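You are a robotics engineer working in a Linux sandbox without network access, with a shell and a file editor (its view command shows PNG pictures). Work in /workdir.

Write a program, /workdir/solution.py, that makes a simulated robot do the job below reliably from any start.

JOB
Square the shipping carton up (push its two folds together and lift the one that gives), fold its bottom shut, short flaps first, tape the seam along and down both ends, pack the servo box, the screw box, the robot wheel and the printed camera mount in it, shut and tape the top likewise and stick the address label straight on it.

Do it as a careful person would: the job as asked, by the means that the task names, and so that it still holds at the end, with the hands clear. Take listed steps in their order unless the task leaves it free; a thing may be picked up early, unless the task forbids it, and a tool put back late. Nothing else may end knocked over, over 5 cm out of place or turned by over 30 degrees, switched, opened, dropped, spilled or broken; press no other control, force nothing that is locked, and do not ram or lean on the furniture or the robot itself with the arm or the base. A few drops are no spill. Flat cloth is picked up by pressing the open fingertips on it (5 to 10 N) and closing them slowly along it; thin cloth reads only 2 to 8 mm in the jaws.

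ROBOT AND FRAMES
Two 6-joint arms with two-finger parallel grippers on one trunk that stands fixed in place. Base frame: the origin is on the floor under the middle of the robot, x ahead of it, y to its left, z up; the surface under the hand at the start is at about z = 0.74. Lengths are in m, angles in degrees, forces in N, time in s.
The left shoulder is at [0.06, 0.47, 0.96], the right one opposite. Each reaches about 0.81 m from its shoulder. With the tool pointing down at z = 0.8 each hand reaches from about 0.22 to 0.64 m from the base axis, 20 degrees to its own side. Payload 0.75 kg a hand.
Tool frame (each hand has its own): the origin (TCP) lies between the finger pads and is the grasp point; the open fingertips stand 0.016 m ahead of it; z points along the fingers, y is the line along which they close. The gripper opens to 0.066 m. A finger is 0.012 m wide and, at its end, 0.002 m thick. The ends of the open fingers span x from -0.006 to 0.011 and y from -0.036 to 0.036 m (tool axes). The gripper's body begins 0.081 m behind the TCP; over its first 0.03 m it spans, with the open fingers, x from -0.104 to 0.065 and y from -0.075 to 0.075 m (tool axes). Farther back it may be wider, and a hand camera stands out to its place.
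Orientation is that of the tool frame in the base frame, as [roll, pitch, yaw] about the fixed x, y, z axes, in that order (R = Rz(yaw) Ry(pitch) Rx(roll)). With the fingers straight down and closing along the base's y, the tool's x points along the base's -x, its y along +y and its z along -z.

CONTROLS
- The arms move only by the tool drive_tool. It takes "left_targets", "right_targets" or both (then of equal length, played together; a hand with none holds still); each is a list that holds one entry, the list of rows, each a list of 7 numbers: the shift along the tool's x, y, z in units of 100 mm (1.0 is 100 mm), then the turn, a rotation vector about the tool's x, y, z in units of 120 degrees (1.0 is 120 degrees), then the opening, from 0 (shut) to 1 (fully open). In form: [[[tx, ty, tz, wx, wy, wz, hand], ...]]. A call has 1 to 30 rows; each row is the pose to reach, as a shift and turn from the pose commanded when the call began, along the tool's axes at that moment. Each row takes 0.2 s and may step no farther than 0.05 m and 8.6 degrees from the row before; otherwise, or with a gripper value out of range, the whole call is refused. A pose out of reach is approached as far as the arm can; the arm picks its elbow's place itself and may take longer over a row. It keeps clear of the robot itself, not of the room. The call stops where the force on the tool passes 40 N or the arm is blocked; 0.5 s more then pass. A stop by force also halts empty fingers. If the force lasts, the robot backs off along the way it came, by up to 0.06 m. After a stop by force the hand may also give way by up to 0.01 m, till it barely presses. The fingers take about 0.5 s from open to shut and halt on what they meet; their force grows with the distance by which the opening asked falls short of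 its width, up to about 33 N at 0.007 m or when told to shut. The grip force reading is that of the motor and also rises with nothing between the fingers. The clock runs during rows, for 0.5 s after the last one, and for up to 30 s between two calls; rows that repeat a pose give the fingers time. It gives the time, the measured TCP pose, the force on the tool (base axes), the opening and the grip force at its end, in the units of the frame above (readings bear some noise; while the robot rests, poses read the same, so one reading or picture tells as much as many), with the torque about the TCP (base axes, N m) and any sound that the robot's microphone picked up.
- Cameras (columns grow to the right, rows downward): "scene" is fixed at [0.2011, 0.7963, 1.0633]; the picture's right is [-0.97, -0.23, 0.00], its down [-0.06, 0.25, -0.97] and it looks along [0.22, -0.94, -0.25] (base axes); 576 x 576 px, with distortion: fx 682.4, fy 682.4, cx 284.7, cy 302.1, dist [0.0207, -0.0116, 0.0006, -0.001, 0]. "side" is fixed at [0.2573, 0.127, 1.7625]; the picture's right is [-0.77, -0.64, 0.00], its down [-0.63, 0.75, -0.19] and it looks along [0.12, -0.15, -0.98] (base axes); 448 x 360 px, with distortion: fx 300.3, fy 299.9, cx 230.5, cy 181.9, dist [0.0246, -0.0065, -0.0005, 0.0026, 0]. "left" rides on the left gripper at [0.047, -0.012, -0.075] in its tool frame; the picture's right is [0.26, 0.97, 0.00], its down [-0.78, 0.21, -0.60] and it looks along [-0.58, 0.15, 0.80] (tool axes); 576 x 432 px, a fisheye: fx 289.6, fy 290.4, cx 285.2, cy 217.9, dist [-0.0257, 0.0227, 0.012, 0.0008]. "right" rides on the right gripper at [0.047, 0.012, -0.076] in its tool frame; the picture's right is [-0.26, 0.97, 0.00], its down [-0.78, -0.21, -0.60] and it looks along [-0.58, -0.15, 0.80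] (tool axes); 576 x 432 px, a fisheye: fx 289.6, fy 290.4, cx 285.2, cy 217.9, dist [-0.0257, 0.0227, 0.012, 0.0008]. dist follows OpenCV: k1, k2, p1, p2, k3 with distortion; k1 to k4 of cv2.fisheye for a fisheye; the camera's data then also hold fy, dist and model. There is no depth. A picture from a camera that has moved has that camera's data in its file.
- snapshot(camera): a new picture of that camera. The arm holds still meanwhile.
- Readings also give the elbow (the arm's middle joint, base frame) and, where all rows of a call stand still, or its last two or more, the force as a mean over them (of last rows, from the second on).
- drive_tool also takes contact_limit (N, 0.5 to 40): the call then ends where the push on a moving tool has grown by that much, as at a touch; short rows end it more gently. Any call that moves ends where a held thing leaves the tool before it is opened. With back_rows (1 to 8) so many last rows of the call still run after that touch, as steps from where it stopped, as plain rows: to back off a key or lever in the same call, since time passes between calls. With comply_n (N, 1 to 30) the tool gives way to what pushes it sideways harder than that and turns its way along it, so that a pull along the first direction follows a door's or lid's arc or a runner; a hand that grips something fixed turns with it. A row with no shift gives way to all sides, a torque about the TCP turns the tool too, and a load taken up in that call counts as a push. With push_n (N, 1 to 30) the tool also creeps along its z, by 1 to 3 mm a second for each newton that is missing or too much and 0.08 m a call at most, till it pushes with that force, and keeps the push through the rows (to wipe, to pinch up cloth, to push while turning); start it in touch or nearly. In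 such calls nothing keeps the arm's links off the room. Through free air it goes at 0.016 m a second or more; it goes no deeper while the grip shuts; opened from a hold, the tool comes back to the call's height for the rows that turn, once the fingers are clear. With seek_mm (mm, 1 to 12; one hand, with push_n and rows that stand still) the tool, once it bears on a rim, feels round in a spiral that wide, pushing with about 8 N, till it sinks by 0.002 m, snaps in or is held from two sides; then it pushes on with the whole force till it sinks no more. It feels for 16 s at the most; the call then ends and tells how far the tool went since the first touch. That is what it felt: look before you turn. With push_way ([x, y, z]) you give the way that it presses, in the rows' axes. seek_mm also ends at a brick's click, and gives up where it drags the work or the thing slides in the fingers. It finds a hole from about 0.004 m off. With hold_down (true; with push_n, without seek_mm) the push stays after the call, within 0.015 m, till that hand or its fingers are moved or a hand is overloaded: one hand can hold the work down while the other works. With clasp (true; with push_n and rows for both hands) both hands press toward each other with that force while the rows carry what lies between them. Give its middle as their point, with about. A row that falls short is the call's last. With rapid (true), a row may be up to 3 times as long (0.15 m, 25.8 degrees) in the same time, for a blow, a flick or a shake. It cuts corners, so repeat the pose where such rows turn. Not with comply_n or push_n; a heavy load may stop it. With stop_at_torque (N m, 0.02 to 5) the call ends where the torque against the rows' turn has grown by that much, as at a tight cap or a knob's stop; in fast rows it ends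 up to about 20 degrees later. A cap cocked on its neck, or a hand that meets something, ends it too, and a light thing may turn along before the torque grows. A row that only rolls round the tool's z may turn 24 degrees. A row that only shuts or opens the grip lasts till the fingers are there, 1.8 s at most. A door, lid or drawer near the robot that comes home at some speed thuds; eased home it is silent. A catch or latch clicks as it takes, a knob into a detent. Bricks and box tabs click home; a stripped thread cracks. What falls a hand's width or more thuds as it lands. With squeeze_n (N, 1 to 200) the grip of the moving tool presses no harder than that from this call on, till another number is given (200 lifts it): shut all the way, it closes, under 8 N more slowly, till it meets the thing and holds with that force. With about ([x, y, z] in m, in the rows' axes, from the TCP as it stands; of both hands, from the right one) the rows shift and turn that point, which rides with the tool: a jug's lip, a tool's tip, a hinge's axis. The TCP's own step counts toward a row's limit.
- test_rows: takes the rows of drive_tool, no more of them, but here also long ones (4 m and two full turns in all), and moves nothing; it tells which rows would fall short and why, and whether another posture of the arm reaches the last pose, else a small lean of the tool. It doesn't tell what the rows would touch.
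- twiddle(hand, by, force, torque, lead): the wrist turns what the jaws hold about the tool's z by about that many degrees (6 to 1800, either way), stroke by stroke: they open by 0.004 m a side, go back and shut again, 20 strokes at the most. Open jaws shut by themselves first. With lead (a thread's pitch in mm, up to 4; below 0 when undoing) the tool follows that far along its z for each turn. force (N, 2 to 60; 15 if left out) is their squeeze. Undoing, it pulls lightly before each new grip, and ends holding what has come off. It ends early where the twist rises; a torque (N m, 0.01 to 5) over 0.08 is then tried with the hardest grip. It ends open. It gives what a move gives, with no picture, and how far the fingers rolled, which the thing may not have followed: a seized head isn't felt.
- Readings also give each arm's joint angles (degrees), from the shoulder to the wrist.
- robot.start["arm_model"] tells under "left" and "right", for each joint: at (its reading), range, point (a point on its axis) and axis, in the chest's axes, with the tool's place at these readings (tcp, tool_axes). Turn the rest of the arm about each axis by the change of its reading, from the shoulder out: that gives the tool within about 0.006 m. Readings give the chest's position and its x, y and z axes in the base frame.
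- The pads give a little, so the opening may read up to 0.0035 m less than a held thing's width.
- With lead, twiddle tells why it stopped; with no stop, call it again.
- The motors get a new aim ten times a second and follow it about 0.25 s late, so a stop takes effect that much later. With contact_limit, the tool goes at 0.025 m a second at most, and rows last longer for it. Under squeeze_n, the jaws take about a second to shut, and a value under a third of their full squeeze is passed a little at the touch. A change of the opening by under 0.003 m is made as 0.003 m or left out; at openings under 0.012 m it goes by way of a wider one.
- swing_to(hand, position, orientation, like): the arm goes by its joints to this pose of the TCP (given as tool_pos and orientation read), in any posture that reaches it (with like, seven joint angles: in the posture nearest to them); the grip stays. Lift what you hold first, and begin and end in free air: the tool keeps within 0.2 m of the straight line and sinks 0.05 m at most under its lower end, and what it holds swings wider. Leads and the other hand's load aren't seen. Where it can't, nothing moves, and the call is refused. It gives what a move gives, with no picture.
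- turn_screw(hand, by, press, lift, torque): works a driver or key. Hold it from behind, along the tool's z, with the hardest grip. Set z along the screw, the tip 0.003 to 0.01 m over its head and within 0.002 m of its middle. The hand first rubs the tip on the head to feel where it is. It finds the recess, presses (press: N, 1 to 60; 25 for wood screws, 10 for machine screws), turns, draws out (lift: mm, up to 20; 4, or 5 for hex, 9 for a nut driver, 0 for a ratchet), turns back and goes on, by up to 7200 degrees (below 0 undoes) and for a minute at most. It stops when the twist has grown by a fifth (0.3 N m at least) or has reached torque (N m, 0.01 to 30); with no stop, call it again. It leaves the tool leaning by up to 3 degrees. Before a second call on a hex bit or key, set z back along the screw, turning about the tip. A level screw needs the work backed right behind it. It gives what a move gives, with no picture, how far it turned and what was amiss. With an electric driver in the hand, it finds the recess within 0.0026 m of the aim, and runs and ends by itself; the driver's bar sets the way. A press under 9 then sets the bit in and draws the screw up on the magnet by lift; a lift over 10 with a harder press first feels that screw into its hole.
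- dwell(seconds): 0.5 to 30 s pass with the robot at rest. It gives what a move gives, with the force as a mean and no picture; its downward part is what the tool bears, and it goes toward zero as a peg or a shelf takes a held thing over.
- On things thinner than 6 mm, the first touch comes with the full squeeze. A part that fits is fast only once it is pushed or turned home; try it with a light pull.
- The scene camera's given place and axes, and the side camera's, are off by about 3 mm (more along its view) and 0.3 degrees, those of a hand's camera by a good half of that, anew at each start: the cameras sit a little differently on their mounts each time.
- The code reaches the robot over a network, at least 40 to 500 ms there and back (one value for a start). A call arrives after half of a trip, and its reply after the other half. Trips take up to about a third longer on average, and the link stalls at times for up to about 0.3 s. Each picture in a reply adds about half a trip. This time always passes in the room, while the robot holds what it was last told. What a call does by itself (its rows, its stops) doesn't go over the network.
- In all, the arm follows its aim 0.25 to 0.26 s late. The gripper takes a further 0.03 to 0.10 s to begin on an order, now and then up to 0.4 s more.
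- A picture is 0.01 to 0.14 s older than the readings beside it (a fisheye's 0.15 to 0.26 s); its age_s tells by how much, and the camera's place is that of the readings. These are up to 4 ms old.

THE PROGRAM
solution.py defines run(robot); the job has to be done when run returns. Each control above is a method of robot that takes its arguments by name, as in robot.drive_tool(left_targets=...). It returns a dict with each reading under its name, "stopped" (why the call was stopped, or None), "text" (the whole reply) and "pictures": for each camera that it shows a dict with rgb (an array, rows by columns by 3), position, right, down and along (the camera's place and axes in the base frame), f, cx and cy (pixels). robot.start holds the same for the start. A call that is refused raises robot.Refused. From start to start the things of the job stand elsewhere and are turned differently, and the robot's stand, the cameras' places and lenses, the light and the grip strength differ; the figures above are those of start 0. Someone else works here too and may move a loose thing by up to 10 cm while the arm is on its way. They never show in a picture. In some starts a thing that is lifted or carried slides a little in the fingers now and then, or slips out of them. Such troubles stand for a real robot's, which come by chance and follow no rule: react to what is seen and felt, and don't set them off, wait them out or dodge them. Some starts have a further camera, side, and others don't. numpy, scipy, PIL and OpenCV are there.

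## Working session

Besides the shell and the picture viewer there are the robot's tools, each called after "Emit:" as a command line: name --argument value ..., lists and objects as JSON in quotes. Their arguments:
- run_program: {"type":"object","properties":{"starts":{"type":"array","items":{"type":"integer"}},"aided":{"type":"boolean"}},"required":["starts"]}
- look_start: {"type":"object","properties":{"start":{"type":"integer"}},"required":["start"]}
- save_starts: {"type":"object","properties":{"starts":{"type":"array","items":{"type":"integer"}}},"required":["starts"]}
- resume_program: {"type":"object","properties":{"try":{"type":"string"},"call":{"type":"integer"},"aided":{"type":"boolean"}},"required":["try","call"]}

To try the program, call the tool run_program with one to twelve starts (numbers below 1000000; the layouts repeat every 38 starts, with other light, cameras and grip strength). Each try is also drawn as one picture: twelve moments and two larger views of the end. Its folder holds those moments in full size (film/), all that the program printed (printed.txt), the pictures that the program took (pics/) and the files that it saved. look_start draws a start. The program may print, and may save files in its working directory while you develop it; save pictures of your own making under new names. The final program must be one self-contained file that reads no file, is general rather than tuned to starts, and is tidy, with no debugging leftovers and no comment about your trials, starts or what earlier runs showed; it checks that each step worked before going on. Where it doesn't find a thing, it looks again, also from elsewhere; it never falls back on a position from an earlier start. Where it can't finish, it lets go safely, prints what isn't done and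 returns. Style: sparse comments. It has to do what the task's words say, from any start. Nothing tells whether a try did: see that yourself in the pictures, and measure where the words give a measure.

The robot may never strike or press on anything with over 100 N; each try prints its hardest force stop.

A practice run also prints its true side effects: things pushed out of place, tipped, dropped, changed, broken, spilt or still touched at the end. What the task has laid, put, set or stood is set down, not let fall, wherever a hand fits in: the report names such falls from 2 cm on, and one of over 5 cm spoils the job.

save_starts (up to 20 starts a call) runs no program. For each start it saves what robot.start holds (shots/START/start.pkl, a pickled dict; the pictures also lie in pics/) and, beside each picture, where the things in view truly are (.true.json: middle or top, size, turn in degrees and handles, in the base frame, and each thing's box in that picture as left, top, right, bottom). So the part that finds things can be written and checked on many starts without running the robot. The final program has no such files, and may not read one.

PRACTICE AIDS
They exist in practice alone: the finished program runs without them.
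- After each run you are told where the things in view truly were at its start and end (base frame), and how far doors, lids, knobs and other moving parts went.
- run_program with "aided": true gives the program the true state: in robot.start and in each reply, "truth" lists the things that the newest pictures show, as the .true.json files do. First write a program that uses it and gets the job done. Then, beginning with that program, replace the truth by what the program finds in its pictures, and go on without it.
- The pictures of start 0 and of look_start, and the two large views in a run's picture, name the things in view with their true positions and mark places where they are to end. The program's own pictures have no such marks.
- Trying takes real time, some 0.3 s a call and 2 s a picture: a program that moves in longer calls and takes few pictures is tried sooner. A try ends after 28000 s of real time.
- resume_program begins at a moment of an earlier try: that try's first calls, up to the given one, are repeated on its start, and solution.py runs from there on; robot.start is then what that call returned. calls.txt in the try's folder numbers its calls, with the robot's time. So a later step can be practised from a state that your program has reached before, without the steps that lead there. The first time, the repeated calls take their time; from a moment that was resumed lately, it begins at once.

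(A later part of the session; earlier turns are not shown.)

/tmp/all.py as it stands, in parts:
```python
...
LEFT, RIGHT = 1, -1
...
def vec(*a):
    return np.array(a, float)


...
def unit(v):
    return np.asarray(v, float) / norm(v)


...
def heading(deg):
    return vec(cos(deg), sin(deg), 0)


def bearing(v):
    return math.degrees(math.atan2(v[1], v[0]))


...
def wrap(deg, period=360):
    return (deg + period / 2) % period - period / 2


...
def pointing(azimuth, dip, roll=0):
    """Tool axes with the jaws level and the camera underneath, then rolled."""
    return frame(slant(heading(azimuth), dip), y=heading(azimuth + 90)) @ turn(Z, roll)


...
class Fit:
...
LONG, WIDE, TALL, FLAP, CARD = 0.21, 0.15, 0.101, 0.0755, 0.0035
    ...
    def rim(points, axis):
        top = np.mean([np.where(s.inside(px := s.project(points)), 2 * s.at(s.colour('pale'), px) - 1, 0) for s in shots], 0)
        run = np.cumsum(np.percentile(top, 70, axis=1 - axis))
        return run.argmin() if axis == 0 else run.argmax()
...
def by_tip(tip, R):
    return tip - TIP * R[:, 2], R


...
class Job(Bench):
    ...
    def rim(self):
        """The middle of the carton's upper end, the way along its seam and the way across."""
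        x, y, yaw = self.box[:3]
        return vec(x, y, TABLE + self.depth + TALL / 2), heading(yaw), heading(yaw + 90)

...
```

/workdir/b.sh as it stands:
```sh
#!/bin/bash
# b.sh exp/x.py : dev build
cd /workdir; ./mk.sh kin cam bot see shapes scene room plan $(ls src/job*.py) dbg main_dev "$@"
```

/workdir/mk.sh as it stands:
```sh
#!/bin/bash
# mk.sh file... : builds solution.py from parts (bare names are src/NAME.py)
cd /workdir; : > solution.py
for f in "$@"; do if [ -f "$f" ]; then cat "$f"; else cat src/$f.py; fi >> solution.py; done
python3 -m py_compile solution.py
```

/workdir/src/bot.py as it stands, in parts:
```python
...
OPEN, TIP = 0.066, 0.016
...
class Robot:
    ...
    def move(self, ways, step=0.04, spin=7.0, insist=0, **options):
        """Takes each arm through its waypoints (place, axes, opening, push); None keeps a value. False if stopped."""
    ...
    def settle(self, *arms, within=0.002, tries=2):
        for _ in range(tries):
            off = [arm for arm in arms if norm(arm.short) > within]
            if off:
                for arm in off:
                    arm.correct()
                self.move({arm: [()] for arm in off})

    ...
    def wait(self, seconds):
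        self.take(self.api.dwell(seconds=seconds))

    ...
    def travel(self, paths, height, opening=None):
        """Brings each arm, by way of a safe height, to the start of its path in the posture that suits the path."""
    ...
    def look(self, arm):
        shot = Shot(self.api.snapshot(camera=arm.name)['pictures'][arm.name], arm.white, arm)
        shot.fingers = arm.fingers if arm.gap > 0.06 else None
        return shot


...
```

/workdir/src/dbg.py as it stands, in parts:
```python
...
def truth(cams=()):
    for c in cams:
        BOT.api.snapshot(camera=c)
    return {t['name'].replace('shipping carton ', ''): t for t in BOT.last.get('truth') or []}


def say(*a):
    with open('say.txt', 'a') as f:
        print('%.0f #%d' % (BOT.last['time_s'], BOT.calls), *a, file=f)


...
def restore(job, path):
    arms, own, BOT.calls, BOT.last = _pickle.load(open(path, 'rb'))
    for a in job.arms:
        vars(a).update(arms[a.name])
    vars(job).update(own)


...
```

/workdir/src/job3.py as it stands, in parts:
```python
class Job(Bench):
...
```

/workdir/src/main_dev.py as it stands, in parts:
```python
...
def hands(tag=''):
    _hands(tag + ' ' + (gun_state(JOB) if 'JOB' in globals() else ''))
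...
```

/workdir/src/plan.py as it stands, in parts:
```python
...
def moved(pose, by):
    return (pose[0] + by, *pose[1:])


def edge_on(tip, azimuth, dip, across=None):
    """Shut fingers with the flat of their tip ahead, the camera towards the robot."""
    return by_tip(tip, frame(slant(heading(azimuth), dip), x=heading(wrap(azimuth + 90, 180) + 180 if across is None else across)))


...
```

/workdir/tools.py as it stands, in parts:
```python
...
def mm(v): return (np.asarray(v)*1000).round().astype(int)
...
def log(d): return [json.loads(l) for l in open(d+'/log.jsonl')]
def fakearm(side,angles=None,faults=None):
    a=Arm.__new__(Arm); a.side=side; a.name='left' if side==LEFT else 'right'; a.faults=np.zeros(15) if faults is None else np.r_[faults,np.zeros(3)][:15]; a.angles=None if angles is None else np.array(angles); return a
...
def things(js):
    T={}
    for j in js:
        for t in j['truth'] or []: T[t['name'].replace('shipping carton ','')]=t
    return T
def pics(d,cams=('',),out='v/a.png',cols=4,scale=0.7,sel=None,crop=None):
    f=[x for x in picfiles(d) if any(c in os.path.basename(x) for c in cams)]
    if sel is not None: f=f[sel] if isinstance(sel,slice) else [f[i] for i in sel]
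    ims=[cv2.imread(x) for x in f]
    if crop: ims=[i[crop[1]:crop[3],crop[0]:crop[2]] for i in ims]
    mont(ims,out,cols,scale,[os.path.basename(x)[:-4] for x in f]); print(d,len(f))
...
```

Emit:
run_program --starts '[1,2,5,7]' --aided true

```text
start 1: the program ran to its end; ended at 200 s after 128 calls; force stops 1, the hardest at 41 N; side effects: none; picture: runs/054_start1/film.png
truly, at the start (base frame, m): shipping carton middle [0.392, -0.043, 0.742], turned -77.0 degrees; servo box middle [0.318, 0.176, 0.754], turned -115.0 degrees; shipping carton inside top [0.349, -0.053, 0.818], turned -77.0 degrees; screw box middle [0.414, 0.184, 0.756], turned -37.0 degrees; robot wheel middle [0.418, 0.288, 0.751], turned 68.0 degrees; printed camera mount middle [0.33, 0.297, 0.757], turned 37.0 degrees; address label middle [0.592, 0.253, 0.815], turned -87.0 degrees; shipping carton left bottom flap middle [0.303, -0.032, 0.748], turned to 0.0 degrees (shut 90.0, open 0.0); shipping carton front bottom flap middle [0.305, -0.062, 0.742], turned to 0.0 degrees (shut 90.0, open 0.0); shipping carton left wall middle [0.385, -0.013, 0.748], turned to 2.0 degrees (shut 90.0, open 0.0); shipping carton back bottom flap middle [0.339, -0.208, 0.751], turned to 0.0 degrees (shut 90.0, open 0.0); shipping carton back wall middle [0.425, -0.189, 0.751], turned to 178.0 degrees (shut 90.0, open 0.0); shipping carton right bottom flap middle [0.349, -0.237, 0.744], turned to -0.0 degrees (shut 90.0, open 0.0); shipping carton left top flap middle [0.468, 0.005, 0.748], turned to 0.0 degrees (shut 90.0, open 0.0); shipping carton front top flap middle [0.479, -0.023, 0.742], turned to 0.0 degrees (shut 90.0, open 0.0); shipping carton back top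 flap middle [0.512, -0.169, 0.751], turned to 0.0 degrees (shut 90.0, open 0.0)
truly, at the end (base frame, m): shipping carton middle [0.309, -0.168, 0.866], turned -26.0 degrees; servo box middle [0.374, 0.382, 0.754], turned 180.0 degrees; shipping carton inside top [0.343, -0.1, 0.911], turned -26.0 degrees; screw box middle [0.478, 0.182, 0.756], turned -179.0 degrees; robot wheel middle [0.418, 0.288, 0.751], turned 68.0 degrees; printed camera mount middle [0.33, 0.297, 0.757], turned 37.0 degrees; address label middle [0.592, 0.253, 0.815], turned -87.0 degrees; shipping carton left bottom flap middle [0.278, -0.078, 0.951], turned to 1.2 degrees (shut 90.0, open 0.0); shipping carton front bottom flap middle [0.309, -0.169, 0.955], turned to -1.3 degrees (shut 90.0, open 0.0); shipping carton back bottom flap middle [0.437, -0.083, 0.955], turned to -1.2 degrees (shut 90.0, open 0.0); shipping carton right bottom flap middle [0.467, -0.174, 0.951], turned to 1.4 degrees (shut 90.0, open 0.0); shipping carton left wall middle [0.278, -0.078, 0.866], turned to 59.3 degrees (shut 90.0, open 0.0); shipping carton back wall middle [0.436, -0.083, 0.866], turned to 120.7 degrees (shut 90.0, open 0.0); shipping carton right wall middle [0.468, -0.174, 0.866], turned to 59.3 degrees (shut 90.0, open 0.0); shipping carton left top flap middle [0.278, -0.078, 0.782], turned to 0.0 degrees (shut 90.0, open 0.0); shipping carton front top flap middle [0.309, -0.168, 0.778], turned to 0.0 degrees (shut 90.0, open 0.0)
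truly, parts that move: shipping carton left bottom flap turns from 90 (shut) to 0 (open) degrees: 0 at the start, 0 to 2.9 on the way, 1.2 at the end; shipping carton front bottom flap turns from 90 (shut) to 0 (open) degrees: 0 at the start, -1.4 to 0.1 on the way, -1.3 at the end; shipping carton left wall turns from 90 (shut) to 0 (open) degrees: 2 at the start, 2 to 135 on the way, 59.3 at the end; shipping carton back bottom flap turns from 90 (shut) to 0 (open) degrees: 0 at the start, -10.3 to 0 on the way, -1.2 at the end; shipping carton back wall turns from 90 (shut) to 0 (open) degrees: 178 at the start, 45 to 178 on the way, 120.7 at the end; shipping carton right bottom flap turns from 90 (shut) to 0 (open) degrees: -0 at the start, -0 to 2.9 on the way, 1.4 at the end; shipping carton left top flap turns from 90 (shut) to 0 (open) degrees: 0 at the start, 0 to 0 on the way, 0 at the end; shipping carton front top flap turns from 90 (shut) to 0 (open) degrees: 0 at the start, 0 to 1.2 on the way, 0 at the end
FAILED Failed('the right hand cannot reach [ 0.52 -0.21  1.02]')

start 2: the program ran to its end; ended at 190 s after 94 calls; force stops 0; side effects: none; picture: runs/054_start2/film.png
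truly, at the start (base frame, m): shipping carton middle [0.465, -0.222, 0.742], turned -112.0 degrees; servo box middle [0.324, 0.038, 0.754], turned -155.0 degrees; shipping carton inside top [0.424, -0.205, 0.818], turned -112.0 degrees; screw box middle [0.334, 0.222, 0.756], turned 131.0 degrees; robot wheel middle [0.425, 0.042, 0.751], turned 156.0 degrees; printed camera mount middle [0.423, 0.128, 0.757], turned 142.0 degrees; address label middle [0.527, 0.044, 0.815], turned -96.0 degrees; shipping carton left bottom flap middle [0.398, -0.162, 0.748], turned to 0.0 degrees (shut 90.0, open 0.0); shipping carton front bottom flap middle [0.383, -0.188, 0.742], turned to 0.0 degrees (shut 90.0, open 0.0); label feeder middle [0.553, 0.041, 0.777], turned -96.0 degrees; shipping carton left wall middle [0.476, -0.194, 0.748], turned to 2.0 degrees (shut 90.0, open 0.0); shipping carton back bottom flap middle [0.327, -0.327, 0.751], turned to 0.0 degrees (shut 90.0, open 0.0); shipping carton back wall middle [0.409, -0.361, 0.751], turned to 178.0 degrees (shut 90.0, open 0.0); shipping carton right bottom flap middle [0.319, -0.357, 0.744], turned to -0.0 degrees (shut 90.0, open 0.0); shipping carton left top flap middle [0.555, -0.225, 0.748], turned to 0.0 degrees (shut 90.0, open 0.0); shipping carton front top flap middle [0.548, -0.255, 0.742], turned to 0.0 degrees (shut 90.0, open 0.0)
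truly, at the end (base frame, m): shipping carton middle [0.415, -0.199, 0.742], turned -104.0 degrees; servo box middle [0.458, 0.221, 0.754], turned 180.0 degrees; shipping carton inside top [0.372, -0.189, 0.818], turned -104.0 degrees; screw box middle [0.334, 0.222, 0.756], turned 131.0 degrees; robot wheel middle [0.558, 0.239, 0.751], turned 111.0 degrees; printed camera mount middle [0.423, 0.128, 0.757], turned 142.0 degrees; address label middle [0.527, 0.044, 0.815], turned -96.0 degrees; shipping carton back bottom flap middle [0.293, -0.324, 0.751], turned to 0.0 degrees (shut 90.0, open 0.0); shipping carton right bottom flap middle [0.289, -0.354, 0.744], turned to 0.0 degrees (shut 90.0, open 0.0); shipping carton back wall middle [0.379, -0.345, 0.751], turned to 178.0 degrees (shut 90.0, open 0.0); shipping carton left wall middle [0.422, -0.17, 0.748], turned to 2.0 degrees (shut 90.0, open 0.0); shipping carton left bottom flap middle [0.34, -0.15, 0.748], turned to 0.0 degrees (shut 90.0, open 0.0); shipping carton front bottom flap middle [0.329, -0.178, 0.742], turned to 0.0 degrees (shut 90.0, open 0.0); shipping carton back top flap middle [0.465, -0.366, 0.751], turned to -0.0 degrees (shut 90.0, open 0.0); shipping carton left top flap middle [0.504, -0.19, 0.748], turned to 0.0 degrees (shut 90.0, open 0.0); label feeder middle [0.553, 0.041, 0.777], turned -96.0 degrees
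truly, parts that move: shipping carton left bottom flap turns from 90 (shut) to 0 (open) degrees: 0 at the start, 0 to 0 on the way, 0 at the end; shipping carton front bottom flap turns from 90 (shut) to 0 (open) degrees: 0 at the start, 0 to 0 on the way, 0 at the end; shipping carton left wall turns from 90 (shut) to 0 (open) degrees: 2 at the start, 2 to 2 on the way, 2 at the end; shipping carton back bottom flap turns from 90 (shut) to 0 (open) degrees: 0 at the start, 0 to 0 on the way, 0 at the end; shipping carton back wall turns from 90 (shut) to 0 (open) degrees: 178 at the start, 178 to 178 on the way, 178 at the end; shipping carton right bottom flap turns from 90 (shut) to 0 (open) degrees: -0 at the start, -0 to -0 on the way, 0 at the end; shipping carton left top flap turns from 90 (shut) to 0 (open) degrees: 0 at the start, 0 to 0 on the way, 0 at the end; shipping carton front top flap turns from 90 (shut) to 0 (open) degrees: 0 at the start, 0 to 0 on the way, 0 at the end
FAILED Failed('the flat carton could not be brought within reach')

start 5: the program ran to its end; ended at 162 s after 103 calls; force stops 0; side effects: none; picture: runs/054_start5/film.png
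truly, at the start (base frame, m): shipping carton middle [0.351, -0.098, 0.742], turned -63.0 degrees; servo box middle [0.302, 0.077, 0.754], turned -64.0 degrees; shipping carton inside top [0.311, -0.118, 0.818], turned -63.0 degrees; screw box middle [0.346, 0.168, 0.756], turned 28.0 degrees; robot wheel middle [0.354, 0.271, 0.751], turned -15.0 degrees; printed camera mount middle [0.504, 0.011, 0.757], turned 105.0 degrees; address label middle [0.511, 0.219, 0.815], turned -106.0 degrees; label feeder middle [0.536, 0.212, 0.777], turned -106.0 degrees; shipping carton left bottom flap middle [0.262, -0.109, 0.748], turned to 0.0 degrees (shut 90.0, open 0.0); shipping carton front bottom flap middle [0.272, -0.138, 0.742], turned to 0.0 degrees (shut 90.0, open 0.0); shipping carton left top flap middle [0.414, -0.033, 0.748], turned to 0.0 degrees (shut 90.0, open 0.0); shipping carton left wall middle [0.338, -0.071, 0.748], turned to 2.0 degrees (shut 90.0, open 0.0); shipping carton back bottom flap middle [0.339, -0.272, 0.751], turned to 0.0 degrees (shut 90.0, open 0.0); shipping carton front top flap middle [0.43, -0.058, 0.742], turned to 0.0 degrees (shut 90.0, open 0.0); shipping carton back wall middle [0.418, -0.232, 0.751], turned to 178.0 degrees (shut 90.0, open 0.0); shipping carton back top flap middle [0.498, -0.192, 0.751], turned to 0.0 degrees (shut 90.0, open 0.0)
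truly, at the end (base frame, m): shipping carton middle [0.287, -0.187, 0.866], turned -28.0 degrees; servo box middle [0.265, 0.225, 0.754], turned -180.0 degrees; shipping carton inside top [0.322, -0.119, 0.911], turned -28.0 degrees; screw box middle [0.388, 0.166, 0.756], turned 1.0 degrees; robot wheel middle [0.354, 0.271, 0.751], turned -15.0 degrees; printed camera mount middle [0.504, 0.011, 0.757], turned 105.0 degrees; address label middle [0.511, 0.219, 0.815], turned -106.0 degrees; shipping carton left bottom flap middle [0.255, -0.092, 0.951], turned to 1.3 degrees (shut 90.0, open 0.0); shipping carton front bottom flap middle [0.286, -0.187, 0.955], turned to -1.4 degrees (shut 90.0, open 0.0); shipping carton back bottom flap middle [0.411, -0.096, 0.955], turned to -1.2 degrees (shut 90.0, open 0.0); shipping carton right bottom flap middle [0.442, -0.191, 0.951], turned to 1.3 degrees (shut 90.0, open 0.0); shipping carton left wall middle [0.255, -0.091, 0.866], turned to 62.9 degrees (shut 90.0, open 0.0); shipping carton back wall middle [0.411, -0.096, 0.866], turned to 117.1 degrees (shut 90.0, open 0.0); shipping carton right wall middle [0.443, -0.192, 0.866], turned to 62.9 degrees (shut 90.0, open 0.0); shipping carton left top flap middle [0.255, -0.091, 0.782], turned to 0.0 degrees (shut 90.0, open 0.0); shipping carton front top flap middle [0.287, -0.187, 0.778], turned to -0.2 degrees (shut 90.0, open 0.0)
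truly, parts that move: shipping carton left bottom flap turns from 90 (shut) to 0 (open) degrees: 0 at the start, 0 to 1.5 on the way, 1.3 at the end; shipping carton front bottom flap turns from 90 (shut) to 0 (open) degrees: 0 at the start, -1.4 to 0.4 on the way, -1.4 at the end; shipping carton left top flap turns from 90 (shut) to 0 (open) degrees: 0 at the start, 0 to 0 on the way, 0 at the end; shipping carton left wall turns from 90 (shut) to 0 (open) degrees: 2 at the start, 2 to 135 on the way, 62.9 at the end; shipping carton back bottom flap turns from 90 (shut) to 0 (open) degrees: 0 at the start, -10.8 to 0 on the way, -1.2 at the end; shipping carton front top flap turns from 90 (shut) to 0 (open) degrees: 0 at the start, -0.2 to 1.4 on the way, -0.2 at the end; shipping carton back wall turns from 90 (shut) to 0 (open) degrees: 178 at the start, 45 to 178 on the way, 117.1 at the end; shipping carton back top flap turns from 90 (shut) to 0 (open) degrees: 0 at the start, 0 to 0.1 on the way, 0.1 at the end
FAILED Failed('the right hand cannot reach [ 0.5  -0.23  1.02]')

start 7: the program ran to its end; ended at 300 s after 164 calls; force stops 0; side effects: none; picture: runs/054_start7/film.png
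truly, at the start (base frame, m): shipping carton middle [0.399, -0.147, 0.742], turned -68.0 degrees; servo box middle [0.302, 0.04, 0.754], turned 161.0 degrees; shipping carton inside top [0.357, -0.164, 0.818], turned -68.0 degrees; screw box middle [0.402, 0.144, 0.756], turned -20.0 degrees; robot wheel middle [0.409, 0.03, 0.751], turned 21.0 degrees; printed camera mount middle [0.565, 0.007, 0.757], turned -36.0 degrees; address label middle [0.559, 0.131, 0.815], turned -65.0 degrees; shipping carton left bottom flap middle [0.309, -0.151, 0.748], turned to 0.0 degrees (shut 90.0, open 0.0); shipping carton front bottom flap middle [0.316, -0.181, 0.742], turned to 0.0 degrees (shut 90.0, open 0.0); shipping carton back bottom flap middle [0.372, -0.32, 0.751], turned to 0.0 degrees (shut 90.0, open 0.0); shipping carton left wall middle [0.387, -0.119, 0.748], turned to 2.0 degrees (shut 90.0, open 0.0); shipping carton back wall middle [0.455, -0.287, 0.751], turned to 178.0 degrees (shut 90.0, open 0.0); shipping carton right bottom flap middle [0.387, -0.346, 0.744], turned to -0.0 degrees (shut 90.0, open 0.0); shipping carton left top flap middle [0.466, -0.088, 0.748], turned to 0.0 degrees (shut 90.0, open 0.0); label feeder middle [0.582, 0.142, 0.777], turned -65.0 degrees; shipping carton front top flap middle [0.481, -0.114, 0.742], turned to 0.0 degrees (shut 90.0, open 0.0)
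truly, at the end (base frame, m): shipping carton middle [0.294, -0.172, 0.866], turned -28.0 degrees; servo box middle [0.282, 0.184, 0.754], turned 0.0 degrees; shipping carton inside top [0.33, -0.104, 0.911], turned -28.0 degrees; screw box middle [0.425, 0.203, 0.756], turned -179.0 degrees; robot wheel middle [0.448, 0.121, 0.751], turned -25.0 degrees; printed camera mount middle [0.565, 0.007, 0.757], turned -36.0 degrees; address label middle [0.559, 0.131, 0.815], turned -65.0 degrees; shipping carton left bottom flap middle [0.265, -0.08, 0.951], turned to 1.0 degrees (shut 90.0, open 0.0); shipping carton front bottom flap middle [0.294, -0.173, 0.955], turned to -1.2 degrees (shut 90.0, open 0.0); shipping carton back bottom flap middle [0.423, -0.088, 0.955], turned to -1.2 degrees (shut 90.0, open 0.0); shipping carton right bottom flap middle [0.451, -0.18, 0.951], turned to 1.4 degrees (shut 90.0, open 0.0); shipping carton left wall middle [0.264, -0.079, 0.866], turned to 60.4 degrees (shut 90.0, open 0.0); shipping carton back wall middle [0.422, -0.088, 0.866], turned to 119.6 degrees (shut 90.0, open 0.0); shipping carton right wall middle [0.452, -0.181, 0.866], turned to 60.4 degrees (shut 90.0, open 0.0); shipping carton left top flap middle [0.264, -0.079, 0.782], turned to 0.0 degrees (shut 90.0, open 0.0); shipping carton front top flap middle [0.294, -0.172, 0.778], turned to -0.1 degrees (shut 90.0, open 0.0)
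truly, parts that move: shipping carton left bottom flap turns from 90 (shut) to 0 (open) degrees: 0 at the start, 0 to 3.3 on the way, 1 at the end; shipping carton front bottom flap turns from 90 (shut) to 0 (open) degrees: 0 at the start, -1.3 to 0.3 on the way, -1.2 at the end; shipping carton back bottom flap turns from 90 (shut) to 0 (open) degrees: 0 at the start, -6 to 0.3 on the way, -1.2 at the end; shipping carton left wall turns from 90 (shut) to 0 (open) degrees: 2 at the start, 2 to 135 on the way, 60.4 at the end; shipping carton back wall turns from 90 (shut) to 0 (open) degrees: 178 at the start, 45 to 178 on the way, 119.6 at the end; shipping carton right bottom flap turns from 90 (shut) to 0 (open) degrees: -0 at the start, -0 to 2.9 on the way, 1.4 at the end; shipping carton left top flap turns from 90 (shut) to 0 (open) degrees: 0 at the start, 0 to 0 on the way, 0 at the end; shipping carton front top flap turns from 90 (shut) to 0 (open) degrees: 0 at the start, -0.1 to 1.3 on the way, -0.1 at the end
FAILED Failed('the right hand cannot reach [ 0.51 -0.21  1.02]')
```

```bash
cd /workdir && grep -v "^.* fit" runs/054_start5/say.txt | tail -22 | cut -c1-200; echo; cat runs/054_start2/say.txt | cut -c1-160; sed -n '/^def run(robot)/,$p' runs/027_start1/solution.py | head -60
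```

```text
18 #14 MARK survey
115 #77 MARK square
122 #80   mv  l short [ 1 -1  3] F [ 0. 13.  2.] gap 0.0446 r short [0 1 0] F [3. 2. 1.] gap 0.0660 [0.357, -0.1, 0.742] -64.0 lw=83 
123 #81   mv  l short [ 0  2 -4] F [-1. -5. -5.] gap 0.0446 r short [0 1 0] F [3. 1. 0.] gap 0.0660 [0.357, -0.1, 0.742] -64.0 lw=83 
124 #82   mv  l short [-1  0 -1] F [-1. -2.  3.] gap 0.0446 r short [1 1 0] F [3. 2. 0.] gap 0.0660 [0.357, -0.1, 0.742] -64.0 lw=83 
125 #83   mv  l short [-3 -1  0] F [ -0. -14.  -6.] gap 0.0446 r short [1 2 0] F [2. 1. 0.] gap 0.0660 [0.357, -0.1, 0.742] -64.0 lw=83 
126 #84   mv  l short [ -5   1 -12] F [ 1. -4. -0.] gap 0.0040 r short [1 2 0] F [2. 1. 1.] gap 0.0660 [0.357, -0.1, 0.742] -64.0 bbf=-11 lw=82 
131 #85   mv  l short [-4 -3  1] F [1. 0. 4.] gap 0.0026 r short [1 1 1] F [2. 0. 1.] gap 0.0660 [0.279, -0.122, 0.868] -81.0 lw=82 
131 #86   mv  l short [5 4 0] F [-9. 11. -3.] gap 0.0026 r short [1 1 1] F [2. 1. 0.] gap 0.0660 [0.269, -0.127, 0.867] -82.0 lw=82 
133 #87   mv  l short [6 4 0] F [-5.  5. -1.] gap 0.0452 r short [1 2 1] F [ 1.  1. -0.] gap 0.0660 [0.27, -0.127, 0.866] -82.0 lw=82 
135 #88   mv  l short [ 2  1 -4] F [ 2. -2. -5.] gap 0.0452 r short [1 2 1] F [ 3.  2. -0.] gap 0.0660 [0.27, -0.127, 0.866] -82.0 lw=82 
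137 #91 stand [0.27, -0.127, 0.866] -82.0 lw=82
137 #91 MARK stood
143 #93   mv  l short [1 0 1] F [0. 0. 3.] gap 0.0330 r short [ 0  1 -1] F [ 1. -1.  3.] gap 0.0330 [0.27, -0.127, 0.866] -82.0 lw=82 
146 #94   mv  l short [ -6   6 -26] F [-6. 10. 16.] gap 0.0333 r short [ -5  -9 -26] F [-7. -4. 35.] gap 0.0320 [0.281, -0.143, 0.866] -20.0 lw=33 rbf=2 
152 #96   mv  l short [ 0 -1 -1] F [ 6. -8.  1.] gap 0.0330 r short [-1  0  0] F [-0.  1. -5.] gap 0.0330 [0.287, -0.187, 0.866] -28.0 lw=63 
152 #96 fold_short [0.287, -0.187, 0.866] -28.0 lw=63
162 #103 FAILED Failed('the right hand cannot reach [ 0.5  -0.23  1.02]')

20 #14 MARK survey
82 #42 fit [   0.462   -0.222 -112.032] share 0.96 [0.465, -0.222, 0.742] -112.0 lw=2
100 #49 fit [   0.42    -0.213 -110.268] share 0.88 [0.423, -0.212, 0.742] -110.0 lw=2
103 #52 fit [   0.42    -0.213 -110.26 ] share 0.88 [0.423, -0.212, 0.742] -110.0 lw=2
119 #58 fit [   0.411   -0.2   -103.111] share 0.90 [0.414, -0.2, 0.742] -103.0 lw=2
122 #61 fit [   0.411   -0.2   -103.066] share 0.92 [0.414, -0.2, 0.742] -103.0 lw=2
134 #67 fit [   0.41    -0.2   -102.952] share 0.83 [0.414, -0.2, 0.742] -103.0 lw=2
137 #70 fit [   0.41    -0.201 -103.008] share 0.81 [0.414, -0.2, 0.742] -103.0 lw=2
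150 #76 fit [   0.412   -0.2   -103.731] share 0.95 [0.415, -0.199, 0.742] -104.0 lw=2
153 #79 fit [   0.412   -0.2   -103.732] share 0.96 [0.415, -0.199, 0.742] -104.0 lw=2
170 #85 fit [   0.412   -0.2   -103.747] share 0.94 [0.415, -0.199, 0.742] -104.0 lw=2
174 #88 fit [   0.412   -0.2   -103.758] share 0.91 [0.415, -0.199, 0.742] -104.0 lw=2
190 #94 fit [   0.411   -0.2   -103.76 ] share 0.91 [0.415, -0.199, 0.742] -104.0 lw=2
190 #94 FAILED Failed('the flat carton could not be brought within reach')
def run(robot):
    A = Arms(robot)
    resume_cmd(A, '026_start1')
    c, R = box_state(A, 'start', ['side'])
    u = heading(bearing(R[:, 0])); w = np.cross(Z, u)
    top = vec(c[0], c[1], 0.74 + 0.176)
    def short(h, off, hh, el=50):
        d = u * SIDE[h]
        return tip_pose(top - d * (0.105 - off) + (hh + 0.008) * Z, d, el)
    way = [(-0.035, 0.05), (0.0, 0.05), (0.025, 0.043), (0.043, 0.022), (0.047, 0.0), (0.043, -0.025), (0.04, -0.035)]
    A.move(left=[(None, None, 0.5)], right=[(A.cmd['right'][0] + 0.03 * Z, None, 0.5)])
    for h in SIDE:
        swing_for(A, h, [short(h, -0.06, 0.11)] + [short(h, *k) for k in way])
    for k in way:
        A.move(**{h: [short(h, *k)] for h in SIDE}, step=0.015); both_state(A, str(k))
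    A.look('scene')
    A.take(robot.dwell(seconds=5)); both_state(A, 'held')
    A.move(**{h: [short(h, 0.03, 0.03), short(h, -0.02, 0.11)] for h in SIDE}, step=0.02); both_state(A, 'free')
    c, R = box_pose(A, ['side']); top = vec(c[0], c[1], 0.74 + 0.176); u = heading(bearing(R[:, 0])); w = np.cross(Z, u)
    def long(h, off, hh, el=50):
        d = u * SIDE[h]; s = w * SIDE[h]
        return tip_pose(top - d * 0.018 - s * (0.075 - off) + (hh + 0.008) * Z, d, el) + (0,)
    way = [(-0.045, 0.10), (-0.045, 0.05), (-0.01, 0.05), (0.02, 0.043), (0.04, 0.022), (0.047, 0.0), (0.047, -0.015), (0.047, -0.03)]
    for k in way:
        A.move(**{h: [long(h, *k)] for h in SIDE}, step=0.015); both_state(A, str(k))
    A.look('scene')
    A.take(robot.dwell(seconds=6)); both_state(A, 'held')
    A.move(**{h: [long(h, 0.03, 0.04), long(h, 0.0, 0.11)] for h in SIDE}, step=0.02); both_state(A, 'free')
    A.look('scene'); A.look('side')
```

```bash
cd /workdir && python - <<'E'
from tools import *
L=log('runs/054_start5')
for j in L[-14:]:
    T=things([j]); c=T.get('shipping carton')
    P=[]
    for n in ('left','right'):
        a=fakearm(LEFT if n=='left' else RIGHT,j[n]['angles'],j[n]['faults']); p,R=a.pose; P.append((mm(p+TIP*R[:,2]),np.round(j[n]['force']).astype(int)))
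    print(j['n'],round(j['t']),c and (c['centre'],c['yaw']),T.get('left wall',{}).get('now'),*P[0],*P[1])
E
ls runs/054_start5/film
```

```text
90 137 ([0.27, -0.127, 0.866], -82.0) 82.1 [ 278    8 1109] [  5 -10   3] [ 267 -235 1135] [-4 -4 -7]
91 137 ([0.27, -0.127, 0.866], -82.0) 82.1 [ 278    8 1109] [  5 -10   3] [ 267 -235 1135] [-4 -4 -7]
92 142 ([0.27, -0.127, 0.866], -82.0) 82.1 [ 328   22 1016] [2 0 4] [ 369 -285 1017] [1 0 4]
93 143 ([0.27, -0.127, 0.866], -82.0) 82.1 [329  13 971] [0 0 3] [ 368 -275  972] [ 1 -1  3]
94 146 ([0.281, -0.143, 0.866], -20.0) 32.9 [346 -73 914] [-6 10 16] [ 363 -185  915] [-7 -4 35]
95 150 ([0.281, -0.142, 0.866], -20.0) 32.6 [346 -73 914] [-4  8 15] [ 363 -184  915] [-6 -4 33]
96 152 ([0.287, -0.187, 0.866], -28.0) 62.9 [ 332   -6 1028] [ 6 -8  1] [ 366 -255 1026] [ 0  1 -5]
97 156 ([0.287, -0.187, 0.866], -28.0) 62.9 [ 279   16 1111] [ 1 -2 -3] [ 267 -226 1134] [ 1  1 -5]
98 156 ([0.287, -0.187, 0.866], -28.0) 62.9 [ 279   16 1111] [ 1 -2 -3] [ 267 -226 1134] [ 1  1 -5]
99 156 ([0.287, -0.187, 0.866], -28.0) 62.9 [ 279   16 1111] [ 1 -2 -3] [ 267 -226 1134] [ 1  1 -5]
100 159 ([0.287, -0.187, 0.866], -28.0) 62.9 [ 301  358 1034] [ 6 -3  3] [ 267 -225 1135] [ 1  1 -4]
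101 162 ([0.287, -0.187, 0.866], -28.0) 62.9 [ 278    3 1109] [-4  8 -5] [ 265 -242 1134] [2 5 5]
102 162 ([0.287, -0.187, 0.866], -28.0) 62.9 [ 278    3 1109] [-4  8 -5] [ 265 -242 1134] [2 5 5]
103 162 ([0.287, -0.187, 0.866], -28.0) 62.9 [ 278    3 1109] [-4  8 -5] [ 265 -242 1134] [2 5 5]
00_0s.png
01_12s.png
02_29s.png
03_42s.png
04_52s.png
05_70s.png
06_80s.png
07_99s.png
08_111s.png
09_125s.png
10_150s.png
11_162s.png
```

```bash
cd /workdir && head -12 runs/027_start1/printed.txt | cut -c1-250; cat > exp/r2.py <<'E'


def run(robot):
    job = Job(robot); restore(job, '/workdir/runs/054_start5/ck_stood.pkl')
    bot, left, right = job.bot, job.left, job.right
    truth(['scene'])
    top, u, w = job.rim()
    def at(arm, inward, height, dip, force=0.0):
        way = u * arm.side
        return (*by_tip(top - (LONG / 2 - inward) * way + height * Z, pointing(bearing(way), dip)), 0.033)
    bot.travel({arm: [at(arm, -0.05, 0.1, 32), at(arm, 0, 0.05, 32)] for arm in job.arms}, job.height, 0.033)
    bot.move({arm: [at(arm, -0.02, 0.055, 32)] for arm in job.arms}); bot.settle(*job.arms)
    bot.loud = True
    for k in (-0.01, -0.006, -0.002, 0.002, 0.006, 0.01, 0.014, 0.018):
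        bot.move({arm: [at(arm, k, 0.055, 32)] for arm in job.arms})
        T = truth(); say(k, T['left bottom flap']['now'], T['right bottom flap']['now'], T['front bottom flap']['now'], T['left bottom flap']['centre'], T['right bottom flap']['centre'])
        if k == 0.006:
            bot.wait(3); hands('wait'); bot.look(left); bot.look(right); truth(['scene'])
E
./b.sh exp/r2.py
```

```text
start t=94 box [ 0.39  -0.152  0.866] u -82.6/0.1 up -90.3 bw=83 lw=97 rw=97
swing left margin 31 [ 48.  15.  82.  28.  52. -46.]
swing right margin 41 [   3.    3.   98.   40.   85. -101.]
(-0.035, 0.05) t=101 box [ 0.391 -0.153  0.866] u -83.1 tilt 0.0 lw=97 | l [-0. -2.  4.] r [1. 2. 2.] 
(0.0, 0.05) t=102 box [ 0.39  -0.15   0.866] u -83.6 tilt 0.0 lbf=2 lw=95 | l [ 1. -4. 11.] r [2. 3. 4.] 
(0.025, 0.043) t=103 box [ 0.39  -0.151  0.866] u -84.4 tilt 0.0 lbf=23 lw=94 rbf=16 | l [ -8. -11.   9.] r [-6. 17.  4.] 
(0.043, 0.022) t=104 box [ 0.387 -0.143  0.866] u -86.1 tilt 0.0 bbf=-3 lbf=57 lw=95 rbf=40 | l [ -9. -12.   6.] r [-10.  16.  -0.] 
(0.047, 0.0) t=105 box [ 0.388 -0.144  0.866] u -86.4 tilt 0.0 bbf=-3 fbf=-2 lbf=77 lw=93 rbf=76 | l [-9. -7. -2.] r [-12.  11.  -9.] 
(0.043, -0.025) t=106 box [ 0.385 -0.145  0.866] u -84.6 tilt 0.0 lbf=110 lw=92 rbf=131 | l [-0.  1. -2.] r [ 1. -3. -2.] 
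(0.04, -0.035) t=107 box [ 0.385 -0.145  0.866] u -84.6 tilt 0.0 lbf=122 lw=92 rbf=130 | l [ 1.  2. -1.] r [ 1. -8. -9.] 
held t=113 box [ 0.385 -0.144  0.867] u -84.6 tilt 0.1 lbf=124 lw=92 rbf=130 | l [2. 2. 1.] r [ 1. -9. -9.] 
free t=115 box [ 0.38  -0.148  0.866] u -83.0 tilt 0.0 lbf=74 lw=92 rbf=78 | l [-1.  3. 21.] r [ 1.  0. 14.] 
```

Emit:
resume_program --try "054_start5" --call 91 --aided true

```text
start 5: the program ran to its end; ended at 153 s after 15 calls; force stops 0; side effects: order left bottom is still touched; order back bottom is still touched; order right bottom is still touched; picture: runs/055_start5/film.png
truly, at the start (base frame, m): shipping carton middle [0.351, -0.098, 0.742], turned -63.0 degrees; servo box middle [0.302, 0.077, 0.754], turned -64.0 degrees; shipping carton inside top [0.311, -0.118, 0.818], turned -63.0 degrees; screw box middle [0.346, 0.168, 0.756], turned 28.0 degrees; robot wheel middle [0.354, 0.271, 0.751], turned -15.0 degrees; printed camera mount middle [0.504, 0.011, 0.757], turned 105.0 degrees; address label middle [0.511, 0.219, 0.815], turned -106.0 degrees; label feeder middle [0.536, 0.212, 0.777], turned -106.0 degrees; shipping carton left bottom flap middle [0.262, -0.109, 0.748], turned to 0.0 degrees (shut 90.0, open 0.0); shipping carton front bottom flap middle [0.272, -0.138, 0.742], turned to 0.0 degrees (shut 90.0, open 0.0); shipping carton left top flap middle [0.414, -0.033, 0.748], turned to 0.0 degrees (shut 90.0, open 0.0); shipping carton left wall middle [0.338, -0.071, 0.748], turned to 2.0 degrees (shut 90.0, open 0.0); shipping carton back bottom flap middle [0.339, -0.272, 0.751], turned to 0.0 degrees (shut 90.0, open 0.0); shipping carton front top flap middle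 [0.43, -0.058, 0.742], turned to 0.0 degrees (shut 90.0, open 0.0); shipping carton back wall middle [0.418, -0.232, 0.751], turned to 178.0 degrees (shut 90.0, open 0.0); shipping carton back top flap middle [0.498, -0.192, 0.751], turned to 0.0 degrees (shut 90.0, open 0.0)
truly, at the end (base frame, m): shipping carton middle [0.271, -0.138, 0.866], turned -51.0 degrees; servo box middle [0.265, 0.225, 0.754], turned -180.0 degrees; shipping carton inside top [0.331, -0.09, 0.911], turned -51.0 degrees; screw box middle [0.388, 0.166, 0.756], turned 1.0 degrees; robot wheel middle [0.354, 0.271, 0.751], turned -15.0 degrees; printed camera mount middle [0.504, 0.011, 0.757], turned 105.0 degrees; address label middle [0.511, 0.219, 0.815], turned -106.0 degrees; shipping carton right bottom flap middle [0.412, -0.207, 0.951], turned to 5.6 degrees (shut 90.0, open 0.0); shipping carton left bottom flap middle [0.281, -0.047, 0.951], turned to 5.7 degrees (shut 90.0, open 0.0); shipping carton right wall middle [0.413, -0.21, 0.866], turned to 58.9 degrees (shut 90.0, open 0.0); shipping carton back bottom flap middle [0.423, -0.115, 0.955], turned to -1.4 degrees (shut 90.0, open 0.0); shipping carton left wall middle [0.281, -0.043, 0.866], turned to 58.9 degrees (shut 90.0, open 0.0); shipping carton front bottom flap middle [0.27, -0.138, 0.955], turned to -0.7 degrees (shut 90.0, open 0.0); shipping carton back wall middle [0.422, -0.115, 0.866], turned to 121.1 degrees (shut 90.0, open 0.0); shipping carton left top flap middle [0.281, -0.043, 0.782], turned to 0.0 degrees (shut 90.0, open 0.0); shipping carton right top flap middle [0.412, -0.21, 0.782], turned to -0.0 degrees (shut 90.0, open 0.0)
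truly, parts that move: shipping carton left bottom flap turns from 90 (shut) to 0 (open) degrees: 0 at the start, 0 to 9.2 on the way, 5.7 at the end; shipping carton front bottom flap turns from 90 (shut) to 0 (open) degrees: 0 at the start, -0.7 to 0.4 on the way, -0.7 at the end; shipping carton left top flap turns from 90 (shut) to 0 (open) degrees: 0 at the start, 0 to 0 on the way, 0 at the end; shipping carton left wall turns from 90 (shut) to 0 (open) degrees: 2 at the start, 2 to 135 on the way, 58.9 at the end; shipping carton back bottom flap turns from 90 (shut) to 0 (open) degrees: 0 at the start, -10.8 to 0 on the way, -1.4 at the end; shipping carton front top flap turns from 90 (shut) to 0 (open) degrees: 0 at the start, 0 to 1.4 on the way, 1.4 at the end; shipping carton back wall turns from 90 (shut) to 0 (open) degrees: 178 at the start, 45 to 178 on the way, 121.1 at the end; shipping carton back top flap turns from 90 (shut) to 0 (open) degrees: 0 at the start, 0 to 0.1 on the way, 0.1 at the end
```

```bash
cd /workdir && cut -c1-170 runs/055_start5/say.txt; python - <<'E'
from tools import *
pics('runs/055_start5',cols=3,scale=0.9,sel=slice(-3,None))
E
```

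```text
144 #95   mv  l short [1 1 0] F [-4.  6.  0.] gap 0.0330 r short [1 1 0] F [ 0. -1.  3.] gap 0.0330 [0.27, -0.127, 0.866] -82.0 lw=82 
144 #95 -0.01 0.0 -0.0 0.4 [0.332, -0.02, 0.951] [0.362, -0.232, 0.951]
144 #96   mv  l short [0 0 0] F [-5.  6. -0.] gap 0.0330 r short [1 1 1] F [-0. -1.  4.] gap 0.0330 [0.27, -0.127, 0.866] -82.0 lw=82 
144 #96 -0.006 0.0 0.1 0.4 [0.332, -0.02, 0.951] [0.362, -0.232, 0.951]
145 #97   mv  l short [-1 -1  0] F [-5.  7. -0.] gap 0.0330 r short [1 1 1] F [-2. -2.  3.] gap 0.0330 [0.271, -0.131, 0.866] -79.0 lbf=2 lw=82 rbf=2 
145 #97 -0.002 1.7 2.1 0.4 [0.328, -0.022, 0.951] [0.368, -0.23, 0.951]
146 #98   mv  l short [-1 -1 -1] F [-5.  8.  0.] gap 0.0330 r short [0 2 2] F [-4. -2.  1.] gap 0.0330 [0.271, -0.137, 0.866] -74.0 lbf=3 lw=82 rbf=3 
146 #98 0.002 3.3 3.4 0.4 [0.319, -0.026, 0.951] [0.375, -0.227, 0.951]
147 #99   mv  l short [-3 -1  0] F [-5.  8.  1.] gap 0.0330 r short [-1  3  2] F [ 0. -4.  2.] gap 0.0330 [0.271, -0.137, 0.866] -74.0 lbf=7 lw=82 rbf=6 
147 #99 0.006 6.6 6.3 0.4 [0.318, -0.028, 0.951] [0.375, -0.225, 0.951]
150 #100 wait  l short [-4 -1  0] F [-4.  7.  1.] gap 0.0330 r short [-1  3  2] F [-1. -3.  2.] gap 0.0330 [0.271, -0.137, 0.866] -74.0 lbf=7 lw=82 rbf=6 
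152 #104   mv  l short [-4 -2  0] F [-4.  8.  1.] gap 0.0330 r short [-1  4  2] F [-5. -5.  0.] gap 0.0330 [0.27, -0.138, 0.866] -73.0 lbf=9 lw=81 rbf=9 
152 #104 0.01 9.2 8.9 0.4 [0.316, -0.031, 0.951] [0.376, -0.224, 0.951]
152 #105   mv  l short [-1 -2 -1] F [-5.  8.  0.] gap 0.0330 r short [0 2 1] F [-6. -4. -0.] gap 0.0330 [0.27, -0.138, 0.866] -58.0 lbf=6 lw=66 rbf=6 
152 #105 0.014 6.3 6.2 -0.6 [0.291, -0.04, 0.951] [0.402, -0.213, 0.951]
153 #106   mv  l short [-2  0  0] F [-5.  8.  1.] gap 0.0330 r short [-1  2  1] F [-4. -3. -1.] gap 0.0330 [0.271, -0.138, 0.866] -51.0 lbf=6 lw=59 rbf=6 
153 #106 0.018 5.7 5.6 -0.7 [0.281, -0.047, 0.951] [0.412, -0.207, 0.951]
runs/055_start5 3
```

View /workdir/v/a.png

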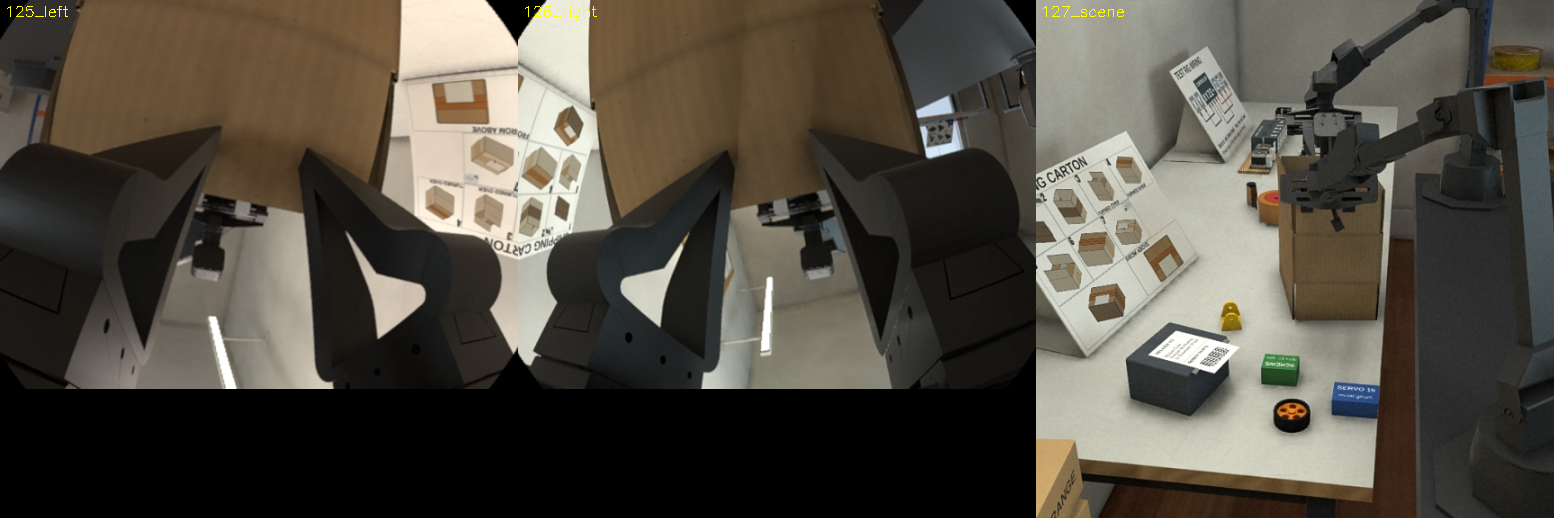

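```bash
cd /workdir && cat > exp/r2.py <<'E'


def run(robot):
    job = Job(robot); restore(job, '/workdir/runs/054_start5/ck_stood.pkl')
    bot, left, right = job.bot, job.left, job.right
    def now():
        T = truth(['scene'])
        c = T['shipping carton']; sq = T['left wall']['now']
        u, s = heading(c['yaw']), heading(c['yaw'] + sq)
        return vec(*c['centre'][:2], job.rim()[0][2]) + 0.0765 * s, u, s, c['yaw'], sq
    def level(dip, gap, roll=0): return lambda way: (pointing(bearing(way), dip, roll), gap, 0 * Z)
    def pad(dip, gap):
        def f(way):
            R = edge_on(Z, bearing(way), dip)[1]
            return R, gap, R[:, 1] * np.sign(R[2, 1]) * gap / 2
        return f
    tests = [('pad55 flap', pad(55, 0.035), 0.055, 0.008, 0), ('level20 shut wall', level(20, 0), -0.02, 0.0, 2), ('level32 open wall', level(32, 0.033), -0.02, 0.0, 2),
             ('edge45 shut wall', pad(45, 0), -0.02, 0.0, 2), ('edge45 shut flap', pad(45, 0), 0.055, 0.008, 0), ('level20 shut flap', level(20, 0), 0.055, 0.008, 0)]
    for name, how, h, deep, force in tests:
        top, u, s, yaw, sq = now()
        off = np.sign(wrap(-78 - yaw)) * 0.02 if name != 'pad55 flap' else -0.02
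        n = heading(yaw + sq - 90)
        tips = {arm: top + h * Z - arm.side * (0.105 * u + 0.0035 * n - off * s) for arm in job.arms}
        line = unit(tips[right] - tips[left])
        def at(arm, d, f=0):
            R, gap, shift = how(n * arm.side)
            return (*by_tip(tips[arm] + line * arm.side * d + shift, R), gap, f * line * arm.side)
        ease = [round(a.ease([at(a, -0.02), at(a, 0.01)])) for a in job.arms]
        if min(ease) < 1: say(name, 'no reach', ease); continue
        bot.travel({arm: [moved(at(arm, -0.04), 0.03 * Z), at(arm, 0)] for arm in job.arms}, job.height, at(left, 0)[2])
        bot.move({arm: [at(arm, -0.015)] for arm in job.arms}); bot.settle(*job.arms)
        out = []
        for d, f in ((-0.005, 0), (deep / 2, force / 2), (deep, force), (deep * 1.5, force * 2)):
            bot.move({arm: [at(arm, d, f)] for arm in job.arms})
            T = truth(); out.append('yaw %.0f sq %.0f fl %.0f|' % (T['shipping carton']['yaw'], T['left wall']['now'], T['left bottom flap']['now']))
            if abs(T['left wall']['now'] - sq) > 4: break
        say(name, 'from %.0f %.0f line-normal %.0f:' % (yaw, sq, wrap(bearing(line) - bearing(n))), *out)
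        bot.move({arm: [at(arm, -0.04)] for arm in job.arms})
E
./b.sh exp/r2.py
```

```text
(no output)
```

Emit:
resume_program --try "054_start5" --call 91 --aided true

```text
start 5: the program ran to its end; ended at 212 s after 62 calls; force stops 0; side effects: none; picture: runs/056_start5/film.png
truly, at the start (base frame, m): shipping carton middle [0.351, -0.098, 0.742], turned -63.0 degrees; servo box middle [0.302, 0.077, 0.754], turned -64.0 degrees; shipping carton inside top [0.311, -0.118, 0.818], turned -63.0 degrees; screw box middle [0.346, 0.168, 0.756], turned 28.0 degrees; robot wheel middle [0.354, 0.271, 0.751], turned -15.0 degrees; printed camera mount middle [0.504, 0.011, 0.757], turned 105.0 degrees; address label middle [0.511, 0.219, 0.815], turned -106.0 degrees; label feeder middle [0.536, 0.212, 0.777], turned -106.0 degrees; shipping carton left bottom flap middle [0.262, -0.109, 0.748], turned to 0.0 degrees (shut 90.0, open 0.0); shipping carton front bottom flap middle [0.272, -0.138, 0.742], turned to 0.0 degrees (shut 90.0, open 0.0); shipping carton left top flap middle [0.414, -0.033, 0.748], turned to 0.0 degrees (shut 90.0, open 0.0); shipping carton left wall middle [0.338, -0.071, 0.748], turned to 2.0 degrees (shut 90.0, open 0.0); shipping carton back bottom flap middle [0.339, -0.272, 0.751], turned to 0.0 degrees (shut 90.0, open 0.0); shipping carton front top flap middle [0.43, -0.058, 0.742], turned to 0.0 degrees (shut 90.0, open 0.0); shipping carton back wall middle [0.418, -0.232, 0.751], turned to 178.0 degrees (shut 90.0, open 0.0); shipping carton back top flap middle [0.498, -0.192, 0.751], turned to 0.0 degrees (shut 90.0, open 0.0)
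truly, at the end (base frame, m): shipping carton middle [0.299, -0.141, 0.866], turned -42.0 degrees; servo box middle [0.265, 0.225, 0.754], turned -180.0 degrees; shipping carton inside top [0.35, -0.083, 0.911], turned -42.0 degrees; screw box middle [0.388, 0.166, 0.756], turned 1.0 degrees; robot wheel middle [0.354, 0.271, 0.751], turned -15.0 degrees; printed camera mount middle [0.504, 0.011, 0.757], turned 105.0 degrees; address label middle [0.511, 0.219, 0.815], turned -106.0 degrees; shipping carton right bottom flap middle [0.441, -0.169, 0.951], turned to 1.3 degrees (shut 90.0, open 0.0); shipping carton left bottom flap middle [0.284, -0.028, 0.951], turned to 1.4 degrees (shut 90.0, open 0.0); shipping carton left wall middle [0.283, -0.027, 0.866], turned to 74.8 degrees (shut 90.0, open 0.0); shipping carton right wall middle [0.442, -0.17, 0.866], turned to 74.8 degrees (shut 90.0, open 0.0); shipping carton front bottom flap middle [0.299, -0.141, 0.955], turned to 0.4 degrees (shut 90.0, open 0.0); shipping carton back bottom flap middle [0.427, -0.055, 0.955], turned to -1.4 degrees (shut 90.0, open 0.0); shipping carton left top flap middle [0.283, -0.027, 0.782], turned to 0.0 degrees (shut 90.0, open 0.0); shipping carton right top flap middle [0.442, -0.17, 0.782], turned to -0.0 degrees (shut 90.0, open 0.0); shipping carton back wall middle [0.427, -0.056, 0.866], turned to 105.2 degrees (shut 90.0, open 0.0)
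truly, parts that move: shipping carton left bottom flap turns from 90 (shut) to 0 (open) degrees: 0 at the start, 0 to 5.8 on the way, 1.4 at the end; shipping carton front bottom flap turns from 90 (shut) to 0 (open) degrees: 0 at the start, 0 to 0.4 on the way, 0.4 at the end; shipping carton left top flap turns from 90 (shut) to 0 (open) degrees: 0 at the start, 0 to 0 on the way, 0 at the end; shipping carton left wall turns from 90 (shut) to 0 (open) degrees: 2 at the start, 2 to 87.4 on the way, 74.8 at the end; shipping carton back bottom flap turns from 90 (shut) to 0 (open) degrees: 0 at the start, -1.4 to 0 on the way, -1.4 at the end; shipping carton front top flap turns from 90 (shut) to 0 (open) degrees: 0 at the start, 0 to 1.4 on the way, 1.2 at the end; shipping carton back wall turns from 90 (shut) to 0 (open) degrees: 178 at the start, 92.6 to 178 on the way, 105.2 at the end; shipping carton back top flap turns from 90 (shut) to 0 (open) degrees: 0 at the start, 0 to 0.1 on the way, 0.1 at the end
```

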